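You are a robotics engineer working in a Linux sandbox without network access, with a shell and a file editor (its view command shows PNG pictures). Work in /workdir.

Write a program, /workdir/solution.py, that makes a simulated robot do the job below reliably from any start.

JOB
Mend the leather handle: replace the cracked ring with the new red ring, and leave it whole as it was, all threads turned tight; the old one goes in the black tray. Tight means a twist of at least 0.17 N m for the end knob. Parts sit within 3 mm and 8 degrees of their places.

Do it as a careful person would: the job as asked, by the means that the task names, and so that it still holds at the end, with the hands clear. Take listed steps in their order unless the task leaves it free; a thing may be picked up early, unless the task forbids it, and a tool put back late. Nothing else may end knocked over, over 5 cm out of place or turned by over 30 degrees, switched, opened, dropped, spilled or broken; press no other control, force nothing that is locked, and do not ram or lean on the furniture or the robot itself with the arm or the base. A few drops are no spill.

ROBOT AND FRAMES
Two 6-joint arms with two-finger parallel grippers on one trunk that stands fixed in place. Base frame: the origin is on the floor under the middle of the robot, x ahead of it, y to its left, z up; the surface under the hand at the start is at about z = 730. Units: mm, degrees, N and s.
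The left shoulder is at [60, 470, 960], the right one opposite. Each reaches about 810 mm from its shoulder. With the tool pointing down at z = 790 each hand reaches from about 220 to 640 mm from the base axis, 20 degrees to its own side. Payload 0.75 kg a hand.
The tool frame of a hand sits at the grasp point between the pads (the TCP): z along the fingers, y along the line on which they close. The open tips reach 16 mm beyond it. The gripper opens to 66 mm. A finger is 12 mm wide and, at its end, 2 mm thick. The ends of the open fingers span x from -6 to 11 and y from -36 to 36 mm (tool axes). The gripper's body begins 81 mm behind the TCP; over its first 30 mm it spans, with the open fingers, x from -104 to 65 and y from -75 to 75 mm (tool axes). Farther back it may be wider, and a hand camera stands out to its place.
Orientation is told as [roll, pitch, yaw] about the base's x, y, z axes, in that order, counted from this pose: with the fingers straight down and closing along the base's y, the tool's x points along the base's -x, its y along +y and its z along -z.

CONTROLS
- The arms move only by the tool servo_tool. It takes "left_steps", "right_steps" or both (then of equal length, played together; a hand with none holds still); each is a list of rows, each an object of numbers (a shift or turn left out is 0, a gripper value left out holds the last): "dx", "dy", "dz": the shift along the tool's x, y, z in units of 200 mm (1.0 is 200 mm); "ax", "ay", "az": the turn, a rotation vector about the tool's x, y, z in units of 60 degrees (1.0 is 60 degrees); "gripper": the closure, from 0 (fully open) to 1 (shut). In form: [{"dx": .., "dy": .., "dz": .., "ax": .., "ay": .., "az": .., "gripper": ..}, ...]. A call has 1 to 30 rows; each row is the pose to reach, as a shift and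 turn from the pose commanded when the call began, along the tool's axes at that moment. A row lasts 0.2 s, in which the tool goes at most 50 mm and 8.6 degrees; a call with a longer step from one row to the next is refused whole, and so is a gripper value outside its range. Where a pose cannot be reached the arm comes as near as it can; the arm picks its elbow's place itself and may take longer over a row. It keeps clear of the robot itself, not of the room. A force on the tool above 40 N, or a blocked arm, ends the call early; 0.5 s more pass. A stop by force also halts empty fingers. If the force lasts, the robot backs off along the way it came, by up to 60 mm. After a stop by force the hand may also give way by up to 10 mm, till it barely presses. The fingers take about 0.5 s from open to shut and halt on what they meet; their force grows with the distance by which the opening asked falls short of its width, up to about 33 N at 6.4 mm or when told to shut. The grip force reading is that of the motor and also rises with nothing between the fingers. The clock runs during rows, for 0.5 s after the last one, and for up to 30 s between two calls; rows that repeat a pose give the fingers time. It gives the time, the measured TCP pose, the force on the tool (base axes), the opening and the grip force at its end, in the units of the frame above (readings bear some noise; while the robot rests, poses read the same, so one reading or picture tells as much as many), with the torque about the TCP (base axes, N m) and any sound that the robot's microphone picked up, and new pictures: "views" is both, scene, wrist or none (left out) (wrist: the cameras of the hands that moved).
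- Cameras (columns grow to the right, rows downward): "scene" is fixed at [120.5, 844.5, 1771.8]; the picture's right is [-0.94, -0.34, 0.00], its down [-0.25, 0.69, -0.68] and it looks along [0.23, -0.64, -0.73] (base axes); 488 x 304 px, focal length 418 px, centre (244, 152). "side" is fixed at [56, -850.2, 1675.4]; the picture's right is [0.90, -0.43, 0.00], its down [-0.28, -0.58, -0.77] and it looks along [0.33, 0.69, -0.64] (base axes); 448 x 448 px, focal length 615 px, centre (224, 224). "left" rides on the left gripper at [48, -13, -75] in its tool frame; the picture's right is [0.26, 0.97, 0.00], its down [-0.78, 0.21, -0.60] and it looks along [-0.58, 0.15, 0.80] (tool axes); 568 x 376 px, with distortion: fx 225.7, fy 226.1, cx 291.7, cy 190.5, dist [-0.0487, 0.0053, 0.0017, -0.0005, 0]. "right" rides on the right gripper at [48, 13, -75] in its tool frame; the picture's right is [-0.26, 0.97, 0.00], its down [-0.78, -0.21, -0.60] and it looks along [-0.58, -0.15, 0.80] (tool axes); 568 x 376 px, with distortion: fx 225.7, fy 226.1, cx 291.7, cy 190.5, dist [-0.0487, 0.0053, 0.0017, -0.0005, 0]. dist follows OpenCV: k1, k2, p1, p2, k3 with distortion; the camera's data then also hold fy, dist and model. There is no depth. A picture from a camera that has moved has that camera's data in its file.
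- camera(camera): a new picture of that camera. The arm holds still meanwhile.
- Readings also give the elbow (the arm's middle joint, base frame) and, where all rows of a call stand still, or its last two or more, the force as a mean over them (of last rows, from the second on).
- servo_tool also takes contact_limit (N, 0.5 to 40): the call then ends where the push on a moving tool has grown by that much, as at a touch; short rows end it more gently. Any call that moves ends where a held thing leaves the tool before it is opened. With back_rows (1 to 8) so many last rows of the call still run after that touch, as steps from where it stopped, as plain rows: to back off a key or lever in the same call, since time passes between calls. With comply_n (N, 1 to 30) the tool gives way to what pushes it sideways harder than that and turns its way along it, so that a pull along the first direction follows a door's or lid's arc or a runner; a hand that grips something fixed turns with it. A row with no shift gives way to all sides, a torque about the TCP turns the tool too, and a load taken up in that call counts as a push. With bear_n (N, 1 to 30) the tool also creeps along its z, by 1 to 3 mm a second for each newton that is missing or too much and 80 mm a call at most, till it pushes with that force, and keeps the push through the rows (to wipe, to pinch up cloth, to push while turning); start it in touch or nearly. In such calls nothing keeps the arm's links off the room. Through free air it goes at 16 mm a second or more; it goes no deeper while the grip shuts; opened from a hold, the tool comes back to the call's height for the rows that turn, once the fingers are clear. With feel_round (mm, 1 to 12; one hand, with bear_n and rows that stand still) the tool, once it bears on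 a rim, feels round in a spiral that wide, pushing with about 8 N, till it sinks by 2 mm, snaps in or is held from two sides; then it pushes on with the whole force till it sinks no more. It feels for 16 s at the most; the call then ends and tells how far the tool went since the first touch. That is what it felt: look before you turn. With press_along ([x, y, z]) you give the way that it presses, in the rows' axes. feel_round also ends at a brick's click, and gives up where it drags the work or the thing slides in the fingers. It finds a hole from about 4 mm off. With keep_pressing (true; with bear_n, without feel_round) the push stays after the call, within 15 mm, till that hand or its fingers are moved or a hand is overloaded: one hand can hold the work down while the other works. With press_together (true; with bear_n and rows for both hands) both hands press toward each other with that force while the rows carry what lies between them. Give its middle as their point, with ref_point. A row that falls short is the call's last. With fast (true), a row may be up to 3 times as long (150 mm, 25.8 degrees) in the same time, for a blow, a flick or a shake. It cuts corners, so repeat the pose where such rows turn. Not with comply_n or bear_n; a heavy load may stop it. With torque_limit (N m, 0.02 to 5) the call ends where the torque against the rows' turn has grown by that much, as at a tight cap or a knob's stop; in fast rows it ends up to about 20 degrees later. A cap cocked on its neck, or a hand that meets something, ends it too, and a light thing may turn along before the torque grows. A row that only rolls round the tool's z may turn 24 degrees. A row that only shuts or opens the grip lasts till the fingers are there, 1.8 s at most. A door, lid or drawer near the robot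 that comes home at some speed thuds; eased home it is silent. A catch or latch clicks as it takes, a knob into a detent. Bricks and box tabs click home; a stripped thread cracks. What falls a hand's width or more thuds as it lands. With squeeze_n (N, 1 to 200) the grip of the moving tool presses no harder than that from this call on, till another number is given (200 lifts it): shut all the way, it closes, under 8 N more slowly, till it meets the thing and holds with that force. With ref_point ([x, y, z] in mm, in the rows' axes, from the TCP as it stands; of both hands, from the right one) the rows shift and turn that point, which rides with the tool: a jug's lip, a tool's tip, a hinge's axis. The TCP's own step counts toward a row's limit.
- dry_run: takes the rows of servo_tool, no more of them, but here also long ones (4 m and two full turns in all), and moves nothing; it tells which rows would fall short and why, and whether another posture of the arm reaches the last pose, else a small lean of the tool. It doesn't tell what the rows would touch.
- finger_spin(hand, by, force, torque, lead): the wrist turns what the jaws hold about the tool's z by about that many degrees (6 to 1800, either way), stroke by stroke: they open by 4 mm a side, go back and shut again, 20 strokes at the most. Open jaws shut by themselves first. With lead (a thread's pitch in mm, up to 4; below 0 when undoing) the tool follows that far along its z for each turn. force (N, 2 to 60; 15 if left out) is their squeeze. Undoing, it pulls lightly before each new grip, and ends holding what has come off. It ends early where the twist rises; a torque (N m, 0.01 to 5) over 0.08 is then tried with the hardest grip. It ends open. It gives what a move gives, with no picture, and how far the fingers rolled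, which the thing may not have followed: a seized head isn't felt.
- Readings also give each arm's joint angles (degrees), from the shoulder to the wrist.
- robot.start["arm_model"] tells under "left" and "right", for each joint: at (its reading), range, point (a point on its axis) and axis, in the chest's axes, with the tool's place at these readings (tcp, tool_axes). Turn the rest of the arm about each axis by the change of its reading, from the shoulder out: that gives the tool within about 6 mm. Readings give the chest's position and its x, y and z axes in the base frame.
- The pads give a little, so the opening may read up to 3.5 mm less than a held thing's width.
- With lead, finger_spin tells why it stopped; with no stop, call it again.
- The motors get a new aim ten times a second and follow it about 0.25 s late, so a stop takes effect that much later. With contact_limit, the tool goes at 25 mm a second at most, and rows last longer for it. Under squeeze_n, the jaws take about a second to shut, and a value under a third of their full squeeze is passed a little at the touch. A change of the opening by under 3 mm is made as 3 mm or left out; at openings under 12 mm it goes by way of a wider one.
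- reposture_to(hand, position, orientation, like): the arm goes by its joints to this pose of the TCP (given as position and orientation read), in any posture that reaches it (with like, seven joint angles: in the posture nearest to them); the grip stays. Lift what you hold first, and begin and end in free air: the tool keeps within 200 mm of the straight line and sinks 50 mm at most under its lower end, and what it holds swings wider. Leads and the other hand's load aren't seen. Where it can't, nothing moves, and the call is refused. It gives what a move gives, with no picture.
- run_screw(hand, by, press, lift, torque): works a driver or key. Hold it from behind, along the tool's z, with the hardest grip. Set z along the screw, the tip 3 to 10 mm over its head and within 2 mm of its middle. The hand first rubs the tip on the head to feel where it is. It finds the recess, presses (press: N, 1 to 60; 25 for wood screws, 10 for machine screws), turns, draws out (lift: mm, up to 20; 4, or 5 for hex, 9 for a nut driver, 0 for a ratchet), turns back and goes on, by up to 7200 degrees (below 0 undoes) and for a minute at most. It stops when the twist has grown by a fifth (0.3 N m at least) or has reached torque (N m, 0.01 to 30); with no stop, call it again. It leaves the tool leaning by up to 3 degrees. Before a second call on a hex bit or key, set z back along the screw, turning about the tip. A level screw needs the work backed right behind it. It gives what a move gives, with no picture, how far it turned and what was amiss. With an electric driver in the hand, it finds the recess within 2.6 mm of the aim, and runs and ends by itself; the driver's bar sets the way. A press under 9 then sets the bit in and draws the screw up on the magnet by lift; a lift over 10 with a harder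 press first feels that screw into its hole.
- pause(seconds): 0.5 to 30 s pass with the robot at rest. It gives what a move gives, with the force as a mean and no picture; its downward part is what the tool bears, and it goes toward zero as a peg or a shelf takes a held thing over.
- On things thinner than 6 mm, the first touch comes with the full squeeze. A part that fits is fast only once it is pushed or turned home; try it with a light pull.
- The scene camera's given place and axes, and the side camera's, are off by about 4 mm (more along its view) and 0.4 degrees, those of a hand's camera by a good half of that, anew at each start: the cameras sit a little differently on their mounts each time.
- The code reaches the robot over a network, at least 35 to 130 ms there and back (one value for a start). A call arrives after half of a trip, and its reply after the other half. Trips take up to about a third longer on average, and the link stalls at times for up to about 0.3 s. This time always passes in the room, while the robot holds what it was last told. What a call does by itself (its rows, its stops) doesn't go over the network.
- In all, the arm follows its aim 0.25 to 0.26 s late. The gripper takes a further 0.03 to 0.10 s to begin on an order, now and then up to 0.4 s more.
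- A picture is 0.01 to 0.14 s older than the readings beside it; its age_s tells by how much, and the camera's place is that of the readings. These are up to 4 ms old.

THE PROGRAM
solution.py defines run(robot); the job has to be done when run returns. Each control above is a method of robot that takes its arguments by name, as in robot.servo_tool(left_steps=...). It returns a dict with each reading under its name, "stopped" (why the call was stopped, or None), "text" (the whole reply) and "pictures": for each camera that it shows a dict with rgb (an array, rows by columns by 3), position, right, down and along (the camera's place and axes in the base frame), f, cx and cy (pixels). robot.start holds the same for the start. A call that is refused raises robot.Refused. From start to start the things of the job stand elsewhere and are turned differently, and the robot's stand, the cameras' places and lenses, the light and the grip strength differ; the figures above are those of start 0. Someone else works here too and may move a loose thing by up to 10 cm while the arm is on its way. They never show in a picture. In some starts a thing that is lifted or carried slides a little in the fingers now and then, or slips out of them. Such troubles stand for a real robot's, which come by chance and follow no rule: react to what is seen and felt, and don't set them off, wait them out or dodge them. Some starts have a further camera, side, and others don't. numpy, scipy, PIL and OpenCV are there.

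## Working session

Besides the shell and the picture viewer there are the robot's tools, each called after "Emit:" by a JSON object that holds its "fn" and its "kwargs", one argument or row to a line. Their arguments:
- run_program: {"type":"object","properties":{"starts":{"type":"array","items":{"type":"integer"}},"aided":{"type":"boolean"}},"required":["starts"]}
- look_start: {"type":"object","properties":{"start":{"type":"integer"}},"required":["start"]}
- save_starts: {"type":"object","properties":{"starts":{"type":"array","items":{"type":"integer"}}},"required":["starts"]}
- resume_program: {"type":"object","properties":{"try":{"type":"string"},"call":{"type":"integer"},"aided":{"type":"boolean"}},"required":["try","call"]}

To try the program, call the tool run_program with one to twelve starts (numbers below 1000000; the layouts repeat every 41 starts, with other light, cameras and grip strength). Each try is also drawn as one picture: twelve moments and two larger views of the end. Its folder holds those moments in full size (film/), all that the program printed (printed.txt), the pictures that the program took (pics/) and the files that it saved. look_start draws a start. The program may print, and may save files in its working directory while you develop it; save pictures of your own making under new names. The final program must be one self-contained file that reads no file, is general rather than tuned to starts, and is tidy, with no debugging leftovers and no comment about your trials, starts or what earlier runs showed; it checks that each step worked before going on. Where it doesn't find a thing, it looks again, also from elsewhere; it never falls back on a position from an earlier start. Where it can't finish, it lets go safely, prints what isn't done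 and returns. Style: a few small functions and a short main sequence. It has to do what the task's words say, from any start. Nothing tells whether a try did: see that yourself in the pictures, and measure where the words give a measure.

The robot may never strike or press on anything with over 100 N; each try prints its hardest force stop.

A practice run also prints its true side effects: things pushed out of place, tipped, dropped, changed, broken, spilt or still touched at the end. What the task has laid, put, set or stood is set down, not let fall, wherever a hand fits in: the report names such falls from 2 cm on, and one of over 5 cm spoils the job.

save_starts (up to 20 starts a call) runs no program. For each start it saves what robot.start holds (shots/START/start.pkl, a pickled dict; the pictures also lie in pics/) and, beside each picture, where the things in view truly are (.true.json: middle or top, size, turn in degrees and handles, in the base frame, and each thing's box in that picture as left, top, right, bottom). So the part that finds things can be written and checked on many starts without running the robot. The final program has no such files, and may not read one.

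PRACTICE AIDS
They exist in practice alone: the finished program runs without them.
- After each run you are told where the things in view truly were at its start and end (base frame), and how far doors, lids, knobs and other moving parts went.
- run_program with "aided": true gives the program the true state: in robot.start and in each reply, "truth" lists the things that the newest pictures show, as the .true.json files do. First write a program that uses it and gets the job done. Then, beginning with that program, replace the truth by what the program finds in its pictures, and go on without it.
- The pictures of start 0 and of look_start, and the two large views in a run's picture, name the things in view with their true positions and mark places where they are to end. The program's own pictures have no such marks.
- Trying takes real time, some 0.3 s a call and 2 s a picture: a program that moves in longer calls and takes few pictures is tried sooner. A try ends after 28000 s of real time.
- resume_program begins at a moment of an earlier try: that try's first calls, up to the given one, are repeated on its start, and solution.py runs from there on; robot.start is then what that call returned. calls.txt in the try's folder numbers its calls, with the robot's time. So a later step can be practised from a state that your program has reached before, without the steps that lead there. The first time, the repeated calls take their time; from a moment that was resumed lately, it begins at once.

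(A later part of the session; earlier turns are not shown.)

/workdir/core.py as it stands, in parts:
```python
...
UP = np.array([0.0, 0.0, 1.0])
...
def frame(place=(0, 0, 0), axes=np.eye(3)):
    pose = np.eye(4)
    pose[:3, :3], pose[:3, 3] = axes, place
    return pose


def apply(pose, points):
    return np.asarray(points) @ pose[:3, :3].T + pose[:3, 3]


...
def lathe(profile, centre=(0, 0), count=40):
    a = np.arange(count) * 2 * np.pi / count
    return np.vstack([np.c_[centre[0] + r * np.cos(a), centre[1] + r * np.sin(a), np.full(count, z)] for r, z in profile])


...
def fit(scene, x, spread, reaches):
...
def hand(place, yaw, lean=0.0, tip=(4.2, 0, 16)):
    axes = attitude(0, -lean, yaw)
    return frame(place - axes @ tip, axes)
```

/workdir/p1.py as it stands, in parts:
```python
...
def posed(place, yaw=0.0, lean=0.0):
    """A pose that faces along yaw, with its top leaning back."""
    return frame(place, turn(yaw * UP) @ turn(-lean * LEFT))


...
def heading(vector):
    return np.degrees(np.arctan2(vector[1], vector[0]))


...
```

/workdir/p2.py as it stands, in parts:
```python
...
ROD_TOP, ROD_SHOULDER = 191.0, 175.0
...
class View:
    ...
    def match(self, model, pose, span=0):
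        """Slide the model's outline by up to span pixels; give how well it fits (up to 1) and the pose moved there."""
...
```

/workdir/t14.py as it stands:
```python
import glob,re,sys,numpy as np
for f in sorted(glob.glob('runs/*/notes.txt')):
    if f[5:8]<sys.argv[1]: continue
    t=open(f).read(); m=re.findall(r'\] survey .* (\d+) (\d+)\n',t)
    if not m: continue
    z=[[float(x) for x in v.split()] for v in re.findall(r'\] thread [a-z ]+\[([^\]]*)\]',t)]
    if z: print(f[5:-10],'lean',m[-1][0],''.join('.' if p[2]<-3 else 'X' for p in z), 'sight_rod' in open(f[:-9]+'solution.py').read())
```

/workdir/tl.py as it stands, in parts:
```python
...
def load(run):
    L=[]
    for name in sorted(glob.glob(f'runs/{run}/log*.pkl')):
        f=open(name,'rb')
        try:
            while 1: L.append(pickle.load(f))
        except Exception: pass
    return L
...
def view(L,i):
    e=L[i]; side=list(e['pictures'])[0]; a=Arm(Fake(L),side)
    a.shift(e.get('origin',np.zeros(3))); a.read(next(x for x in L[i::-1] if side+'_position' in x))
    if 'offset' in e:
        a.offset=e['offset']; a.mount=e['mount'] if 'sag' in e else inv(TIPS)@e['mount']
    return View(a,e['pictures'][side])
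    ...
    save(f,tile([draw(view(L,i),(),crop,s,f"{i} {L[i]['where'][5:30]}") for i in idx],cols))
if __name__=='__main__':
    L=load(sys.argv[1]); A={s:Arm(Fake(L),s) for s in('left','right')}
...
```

Emit:
{"fn": "run_program", "kwargs": {
  "starts": [11,14,15,17,19,32,33,12],
  "aided": true
}}

```text
start 11: the program ran to its end; ended at 1280 s after 655 calls; force stops 0; side effects: none; picture: runs/019_start11/film.png
truly, at the start (base frame, mm): handle vice middle [478.0, 78.0, 825.0], turned -96.0 degrees; brown ring middle [477.0, 78.0, 801.0], turned -96.0 degrees; cream ring middle [477.0, 78.0, 815.0], turned -96.0 degrees; red ring middle [414.0, 328.0, 741.0], turned -97.0 degrees; cream ring middle [477.0, 78.0, 843.0], turned -96.0 degrees; green ring middle [477.0, 78.0, 857.0], turned -96.0 degrees; cream ring middle [477.0, 78.0, 871.0], turned -96.0 degrees; brown ring middle [477.0, 78.0, 885.0], turned -96.0 degrees; ferrule middle [477.0, 78.0, 897.0], turned -96.0 degrees; strap lug middle [476.0, 68.0, 906.0], turned -96.0 degrees; end knob middle [477.0, 78.0, 921.0], turned -96.0 degrees; cracked ring middle [477.0, 78.0, 829.0], turned -96.0 degrees; black tray top [475.0, -233.0, 734.0], turned -95.0 degrees; spares tray middle [414.0, 328.0, 737.0], turned -97.0 degrees; black tray middle [475.0, -233.0, 737.0], turned -95.0 degrees
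truly, at the end (base frame, mm): handle vice middle [477.0, 78.0, 825.0], turned -97.0 degrees; brown ring middle [476.0, 79.0, 801.0], turned -97.0 degrees; cream ring middle [476.0, 79.0, 815.0], turned -97.0 degrees; red ring middle [476.0, 79.0, 829.0], turned -87.0 degrees; cream ring middle [476.0, 79.0, 843.0], turned -71.0 degrees; green ring middle [476.0, 79.0, 857.0], turned -97.0 degrees; cream ring middle [476.0, 79.0, 871.0], turned -44.0 degrees; brown ring middle [476.0, 79.0, 885.0], turned -152.0 degrees; ferrule middle [476.0, 79.0, 897.0], turned -95.0 degrees; strap lug middle [475.0, 69.0, 906.0], turned -94.0 degrees; end knob middle [476.0, 79.0, 921.0], turned -171.0 degrees; cracked ring middle [481.0, -227.0, 741.0], turned -62.0 degrees; black tray top [475.0, -233.0, 734.0], turned -95.0 degrees
The handle is mended.

start 14: the program ran to its end; ended at 2848 s after 1876 calls; force stops 0; side effects: none; picture: runs/019_start14/film.png
truly, at the start (base frame, mm): handle vice middle [481.0, 76.0, 825.0], turned -85.0 degrees; brown ring middle [480.0, 76.0, 801.0], turned -85.0 degrees; cream ring middle [480.0, 76.0, 815.0], turned -85.0 degrees; red ring middle [425.0, 346.0, 741.0], turned -86.0 degrees; cream ring middle [480.0, 76.0, 843.0], turned -85.0 degrees; green ring middle [480.0, 76.0, 857.0], turned -85.0 degrees; cream ring middle [480.0, 76.0, 871.0], turned -85.0 degrees; brown ring middle [480.0, 76.0, 885.0], turned -85.0 degrees; ferrule middle [480.0, 76.0, 897.0], turned -85.0 degrees; strap lug middle [481.0, 65.0, 906.0], turned -85.0 degrees; end knob middle [480.0, 76.0, 921.0], turned -85.0 degrees; cracked ring middle [480.0, 76.0, 829.0], turned -85.0 degrees; black tray top [486.0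, -235.0, 734.0], turned -88.0 degrees; black tray middle [486.0, -235.0, 737.0], turned -88.0 degrees; spares tray middle [425.0, 346.0, 737.0], turned -86.0 degrees
truly, at the end (base frame, mm): handle vice middle [474.0, 66.0, 825.0], turned -76.0 degrees; brown ring middle [473.0, 66.0, 801.0], turned -76.0 degrees; cream ring middle [473.0, 66.0, 815.0], turned -76.0 degrees; red ring middle [473.0, 67.0, 829.0], turned -81.0 degrees; cream ring middle [473.0, 67.0, 843.0], turned -18.0 degrees; green ring middle [473.0, 66.0, 856.0], turned -86.0 degrees; cream ring middle [473.0, 66.0, 870.0], turned -78.0 degrees; brown ring middle [473.0, 66.0, 884.0], turned -78.0 degrees; ferrule middle [473.0, 66.0, 896.0], turned -78.0 degrees; strap lug middle [474.0, 55.0, 905.0], turned -82.0 degrees; end knob middle [480.0, 226.0, 741.0], turned -24.0 degrees; cracked ring middle [496.0, -231.0, 741.0], turned -12.0 degrees; black tray top [486.0, -235.0, 734.0], turned -88.0 degrees; spares tray middle [424.0, 347.0, 737.0], turned -85.0 degrees
unscrew the knob: a part slipped out of the fingers
screw on the knob: a part slipped out of the fingers
screw on the knob: the knob does not go onto the rod
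screw on the knob: the knob does not go onto the rod
screw on the knob: the knob does not go onto the rod
screw on the knob: the knob does not go onto the rod
screw on the knob: the knob does not go onto the rod
screw on the knob: the knob has shifted in the fingers
Not done: screw on the knob; tighten the knob

start 15: the program ran to its end; ended at 1135 s after 603 calls; force stops 0; side effects: none; picture: runs/019_start15/film.png
truly, at the start (base frame, mm): handle vice middle [442.0, 79.0, 825.0], turned -87.0 degrees; brown ring middle [441.0, 79.0, 801.0], turned -87.0 degrees; cream ring middle [441.0, 79.0, 815.0], turned -87.0 degrees; red ring middle [385.0, 362.0, 741.0], turned -104.0 degrees; cream ring middle [441.0, 79.0, 843.0], turned -87.0 degrees; green ring middle [441.0, 79.0, 857.0], turned -87.0 degrees; cream ring middle [441.0, 79.0, 871.0], turned -87.0 degrees; brown ring middle [441.0, 79.0, 885.0], turned -87.0 degrees; ferrule middle [441.0, 79.0, 897.0], turned -87.0 degrees; strap lug middle [442.0, 68.0, 906.0], turned -87.0 degrees; end knob middle [441.0, 79.0, 921.0], turned -87.0 degrees; cracked ring middle [441.0, 79.0, 829.0], turned -87.0 degrees; black tray top [430.0, -236.0, 734.0], turned -92.0 degrees; black tray middle [430.0, -236.0, 737.0], turned -92.0 degrees; spares tray middle [385.0, 362.0, 737.0], turned -104.0 degrees
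truly, at the end (base frame, mm): handle vice middle [442.0, 79.0, 825.0], turned -87.0 degrees; brown ring middle [441.0, 79.0, 801.0], turned -87.0 degrees; cream ring middle [441.0, 79.0, 815.0], turned -87.0 degrees; red ring middle [440.0, 80.0, 829.0], turned -131.0 degrees; cream ring middle [441.0, 80.0, 843.0], turned -85.0 degrees; green ring middle [441.0, 80.0, 857.0], turned -88.0 degrees; cream ring middle [441.0, 80.0, 871.0], turned -85.0 degrees; brown ring middle [441.0, 80.0, 885.0], turned -150.0 degrees; ferrule middle [440.0, 80.0, 897.0], turned -60.0 degrees; strap lug middle [441.0, 69.0, 906.0], turned -86.0 degrees; end knob middle [441.0, 79.0, 921.0], turned -11.0 degrees; cracked ring middle [439.0, -240.0, 741.0], turned -139.0 degrees; black tray top [430.0, -236.0, 734.0], turned -92.0 degrees; spares tray middle [385.0, 362.0, 737.0], turned -104.0 degrees
The handle is mended.

start 17: the program ran to its end; ended at 1194 s after 582 calls; force stops 0; side effects: none; picture: runs/019_start17/film.png
truly, at the start (base frame, mm): handle vice middle [533.0, 174.0, 825.0], turned -90.0 degrees; brown ring middle [532.0, 174.0, 801.0], turned -90.0 degrees; cream ring middle [532.0, 174.0, 815.0], turned -90.0 degrees; red ring middle [512.0, 431.0, 741.0], turned -88.0 degrees; cream ring middle [532.0, 174.0, 843.0], turned -90.0 degrees; green ring middle [532.0, 174.0, 857.0], turned -90.0 degrees; cream ring middle [532.0, 174.0, 871.0], turned -90.0 degrees; brown ring middle [532.0, 174.0, 885.0], turned -90.0 degrees; ferrule middle [532.0, 174.0, 897.0], turned -90.0 degrees; strap lug middle [531.0, 164.0, 906.0], turned -90.0 degrees; end knob middle [532.0, 174.0, 921.0], turned -90.0 degrees; cracked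 ring middle [532.0, 174.0, 829.0], turned -90.0 degrees; black tray top [518.0, -130.0, 734.0], turned -88.0 degrees; black tray middle [518.0, -130.0, 737.0], turned -88.0 degrees
truly, at the end (base frame, mm): handle vice middle [532.0, 174.0, 825.0], turned -90.0 degrees; brown ring middle [531.0, 174.0, 801.0], turned -90.0 degrees; cream ring middle [531.0, 174.0, 815.0], turned -90.0 degrees; red ring middle [530.0, 174.0, 829.0], turned -114.0 degrees; cream ring middle [530.0, 175.0, 843.0], turned -91.0 degrees; green ring middle [530.0, 174.0, 857.0], turned -91.0 degrees; cream ring middle [530.0, 174.0, 871.0], turned -1.0 degrees; brown ring middle [530.0, 175.0, 885.0], turned -92.0 degrees; ferrule middle [530.0, 175.0, 897.0], turned 110.0 degrees; strap lug middle [530.0, 163.0, 906.0], turned -89.0 degrees; end knob middle [531.0, 174.0, 921.0], turned -9.0 degrees; cracked ring middle [531.0, -121.0, 741.0], turned -95.0 degrees; black tray top [519.0, -130.0, 734.0], turned -88.0 degrees
put on the ferrule: the ferrule has shifted in the fingers
put on the ferrule: the ferrule has shifted in the fingers
The handle is mended.

start 19: the program ran to its end; ended at 951 s after 419 calls; force stops 0; side effects: none; picture: runs/019_start19/film.png
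truly, at the start (base frame, mm): handle vice middle [520.0, 221.0, 825.0], turned -94.0 degrees; brown ring middle [519.0, 221.0, 801.0], turned -94.0 degrees; cream ring middle [519.0, 221.0, 815.0], turned -94.0 degrees; red ring middle [459.0, 493.0, 741.0], turned -115.0 degrees; cream ring middle [519.0, 221.0, 843.0], turned -94.0 degrees; green ring middle [519.0, 221.0, 857.0], turned -94.0 degrees; cream ring middle [519.0, 221.0, 871.0], turned -94.0 degrees; brown ring middle [519.0, 221.0, 885.0], turned -94.0 degrees; ferrule middle [519.0, 221.0, 897.0], turned -94.0 degrees; strap lug middle [518.0, 211.0, 906.0], turned -94.0 degrees; end knob middle [519.0, 221.0, 921.0], turned -94.0 degrees; cracked ring middle [519.0, 221.0, 829.0], turned -94.0 degrees; black tray top [535.0, -95.0, 734.0], turned -98.0 degrees; spares tray middle [459.0, 493.0, 737.0], turned -115.0 degrees; black tray middle [535.0, -95.0, 737.0], turned -98.0 degrees
truly, at the end (base frame, mm): handle vice middle [520.0, 221.0, 825.0], turned -94.0 degrees; red ring middle [459.0, 493.0, 741.0], turned -115.0 degrees; cream ring middle [386.0, 404.0, 737.0], turned -77.0 degrees; green ring middle [578.0, 524.0, 737.0], turned -59.0 degrees; cream ring middle [437.0, 373.0, 737.0], turned -78.0 degrees; brown ring middle [572.0, 368.0, 737.0], turned -138.0 degrees; ferrule middle [577.0, 460.0, 735.0], turned -68.0 degrees; strap lug middle [506.0, 370.0, 734.0], turned -4.0 degrees; end knob middle [534.0, 418.0, 741.0], turned 30.0 degrees; cracked ring middle [410.0, 86.0, 737.0], turned -81.0 degrees; black tray top [535.0, -95.0, 734.0], turned -98.0 degrees; spares tray middle [459.0, 493.0, 737.0], turned -115.0 degrees
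discard the cracked ring: the fingers missed the cracked ring
discard the cracked ring: the cracked ring cannot be taken where it lies
discard the cracked ring: the cracked ring cannot be taken where it lies
discard the cracked ring: the cracked ring cannot be taken where it lies
discard the cracked ring: the cracked ring cannot be taken where it lies
discard the cracked ring: the cracked ring cannot be taken where it lies
discard the cracked ring: the cracked ring cannot be taken where it lies
Not done: discard the cracked ring; put on the red ring; put on the lower cream ring; put on the green ring; put on the upper cream ring; put on the brown ring; put on the ferrule; put on the lug; screw on the knob; tighten the knob

start 32: the program ran to its end; ended at 1284 s after 654 calls; force stops 0; side effects: none; picture: runs/019_start32/film.png
truly, at the start (base frame, mm): handle vice middle [492.0, 166.0, 825.0], turned -90.0 degrees; brown ring middle [491.0, 166.0, 801.0], turned -90.0 degrees; cream ring middle [491.0, 166.0, 815.0], turned -90.0 degrees; red ring middle [402.0, 439.0, 741.0], turned -84.0 degrees; cream ring middle [491.0, 166.0, 843.0], turned -90.0 degrees; green ring middle [491.0, 166.0, 857.0], turned -90.0 degrees; cream ring middle [491.0, 166.0, 871.0], turned -90.0 degrees; brown ring middle [491.0, 166.0, 885.0], turned -90.0 degrees; ferrule middle [491.0, 166.0, 897.0], turned -90.0 degrees; strap lug middle [491.0, 155.0, 906.0], turned -90.0 degrees; end knob middle [491.0, 166.0, 921.0], turned -90.0 degrees; cracked ring middle [491.0, 166.0, 829.0], turned -90.0 degrees; black tray top [513.0, -135.0, 734.0], turned -83.0 degrees; spares tray middle [402.0, 439.0, 737.0], turned -84.0 degrees; black tray middle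 [513.0, -135.0, 737.0], turned -83.0 degrees
truly, at the end (base frame, mm): handle vice middle [492.0, 166.0, 825.0], turned -90.0 degrees; brown ring middle [491.0, 166.0, 801.0], turned -90.0 degrees; cream ring middle [491.0, 166.0, 815.0], turned -90.0 degrees; red ring middle [491.0, 167.0, 829.0], turned -112.0 degrees; cream ring middle [491.0, 166.0, 843.0], turned -91.0 degrees; green ring middle [491.0, 166.0, 857.0], turned -5.0 degrees; cream ring middle [491.0, 166.0, 871.0], turned -90.0 degrees; brown ring middle [491.0, 166.0, 885.0], turned -64.0 degrees; ferrule middle [491.0, 166.0, 897.0], turned -88.0 degrees; strap lug middle [491.0, 156.0, 906.0], turned -89.0 degrees; end knob middle [491.0, 166.0, 921.0], turned -16.0 degrees; cracked ring middle [532.0, -136.0, 741.0], turned -28.0 degrees; black tray top [513.0, -135.0, 734.0], turned -83.0 degrees; spares tray middle [402.0, 439.0, 737.0], turned -84.0 degrees
The handle is mended.

start 33: the program ran to its end; ended at 1415 s after 760 calls; force stops 0; side effects: none; picture: runs/019_start33/film.png
truly, at the start (base frame, mm): handle vice middle [521.0, 210.0, 825.0], turned -87.0 degrees; brown ring middle [520.0, 210.0, 801.0], turned -87.0 degrees; cream ring middle [520.0, 210.0, 815.0], turned -87.0 degrees; red ring middle [528.0, 507.0, 741.0], turned -110.0 degrees; cream ring middle [520.0, 210.0, 843.0], turned -87.0 degrees; green ring middle [520.0, 210.0, 857.0], turned -87.0 degrees; cream ring middle [520.0, 210.0, 871.0], turned -87.0 degrees; brown ring middle [520.0, 210.0, 885.0], turned -87.0 degrees; ferrule middle [520.0, 210.0, 897.0], turned -87.0 degrees; strap lug middle [521.0, 199.0, 906.0], turned -87.0 degrees; end knob middle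 [520.0, 210.0, 921.0], turned -87.0 degrees; cracked ring middle [520.0, 210.0, 829.0], turned -87.0 degrees; black tray top [553.0, -88.0, 734.0], turned -88.0 degrees; black tray middle [553.0, -88.0, 737.0], turned -88.0 degrees
truly, at the end (base frame, mm): handle vice middle [520.0, 209.0, 825.0], turned -88.0 degrees; brown ring middle [520.0, 210.0, 801.0], turned -88.0 degrees; cream ring middle [520.0, 210.0, 815.0], turned -88.0 degrees; red ring middle [519.0, 210.0, 829.0], turned -142.0 degrees; cream ring middle [519.0, 209.0, 843.0], turned -89.0 degrees; green ring middle [519.0, 209.0, 857.0], turned -104.0 degrees; cream ring middle [519.0, 209.0, 871.0], turned -90.0 degrees; brown ring middle [519.0, 209.0, 885.0], turned -90.0 degrees; ferrule middle [519.0, 209.0, 897.0], turned 1.0 degrees; strap lug middle [520.0, 199.0, 906.0], turned -86.0 degrees; end knob middle [519.0, 209.0, 921.0], turned -51.0 degrees; cracked ring middle [575.0, -71.0, 741.0], turned -125.0 degrees; black tray top [553.0, -88.0, 734.0], turned -88.0 degrees
put on the green ring: a part slipped out of the fingers
The handle is mended.

start 12: the program ran to its end; ended at 1305 s after 700 calls; force stops 0; side effects: none; picture: runs/019_start12/film.png
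truly, at the start (base frame, mm): handle vice middle [491.0, 78.0, 825.0], turned -92.0 degrees; brown ring middle [490.0, 78.0, 801.0], turned -92.0 degrees; cream ring middle [490.0, 78.0, 815.0], turned -92.0 degrees; red ring middle [480.0, 333.0, 741.0], turned -82.0 degrees; cream ring middle [490.0, 78.0, 843.0], turned -92.0 degrees; green ring middle [490.0, 78.0, 857.0], turned -92.0 degrees; cream ring middle [490.0, 78.0, 871.0], turned -92.0 degrees; brown ring middle [490.0, 78.0, 885.0], turned -92.0 degrees; ferrule middle [490.0, 78.0, 897.0], turned -92.0 degrees; strap lug middle [489.0, 68.0, 906.0], turned -92.0 degrees; end knob middle [490.0, 78.0, 921.0], turned -92.0 degrees; cracked ring middle [490.0, 78.0, 829.0], turned -92.0 degrees; black tray top [476.0, -240.0, 734.0], turned -97.0 degrees; black tray middle [476.0, -240.0, 737.0], turned -97.0 degrees
truly, at the end (base frame, mm): handle vice middle [489.0, 77.0, 825.0], turned -94.0 degrees; brown ring middle [488.0, 77.0, 801.0], turned -94.0 degrees; cream ring middle [488.0, 77.0, 815.0], turned -94.0 degrees; red ring middle [488.0, 77.0, 829.0], turned -78.0 degrees; cream ring middle [488.0, 77.0, 843.0], turned -59.0 degrees; green ring middle [488.0, 77.0, 857.0], turned 6.0 degrees; cream ring middle [488.0, 77.0, 871.0], turned -66.0 degrees; brown ring middle [488.0, 77.0, 885.0], turned -36.0 degrees; ferrule middle [488.0, 77.0, 897.0], turned -45.0 degrees; strap lug middle [488.0, 67.0, 906.0], turned -92.0 degrees; end knob middle [488.0, 77.0, 921.0], turned -151.0 degrees; cracked ring middle [486.0, -241.0, 741.0], turned -7.0 degrees; black tray top [476.0, -240.0, 734.0], turned -97.0 degrees
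The handle is mended.
```

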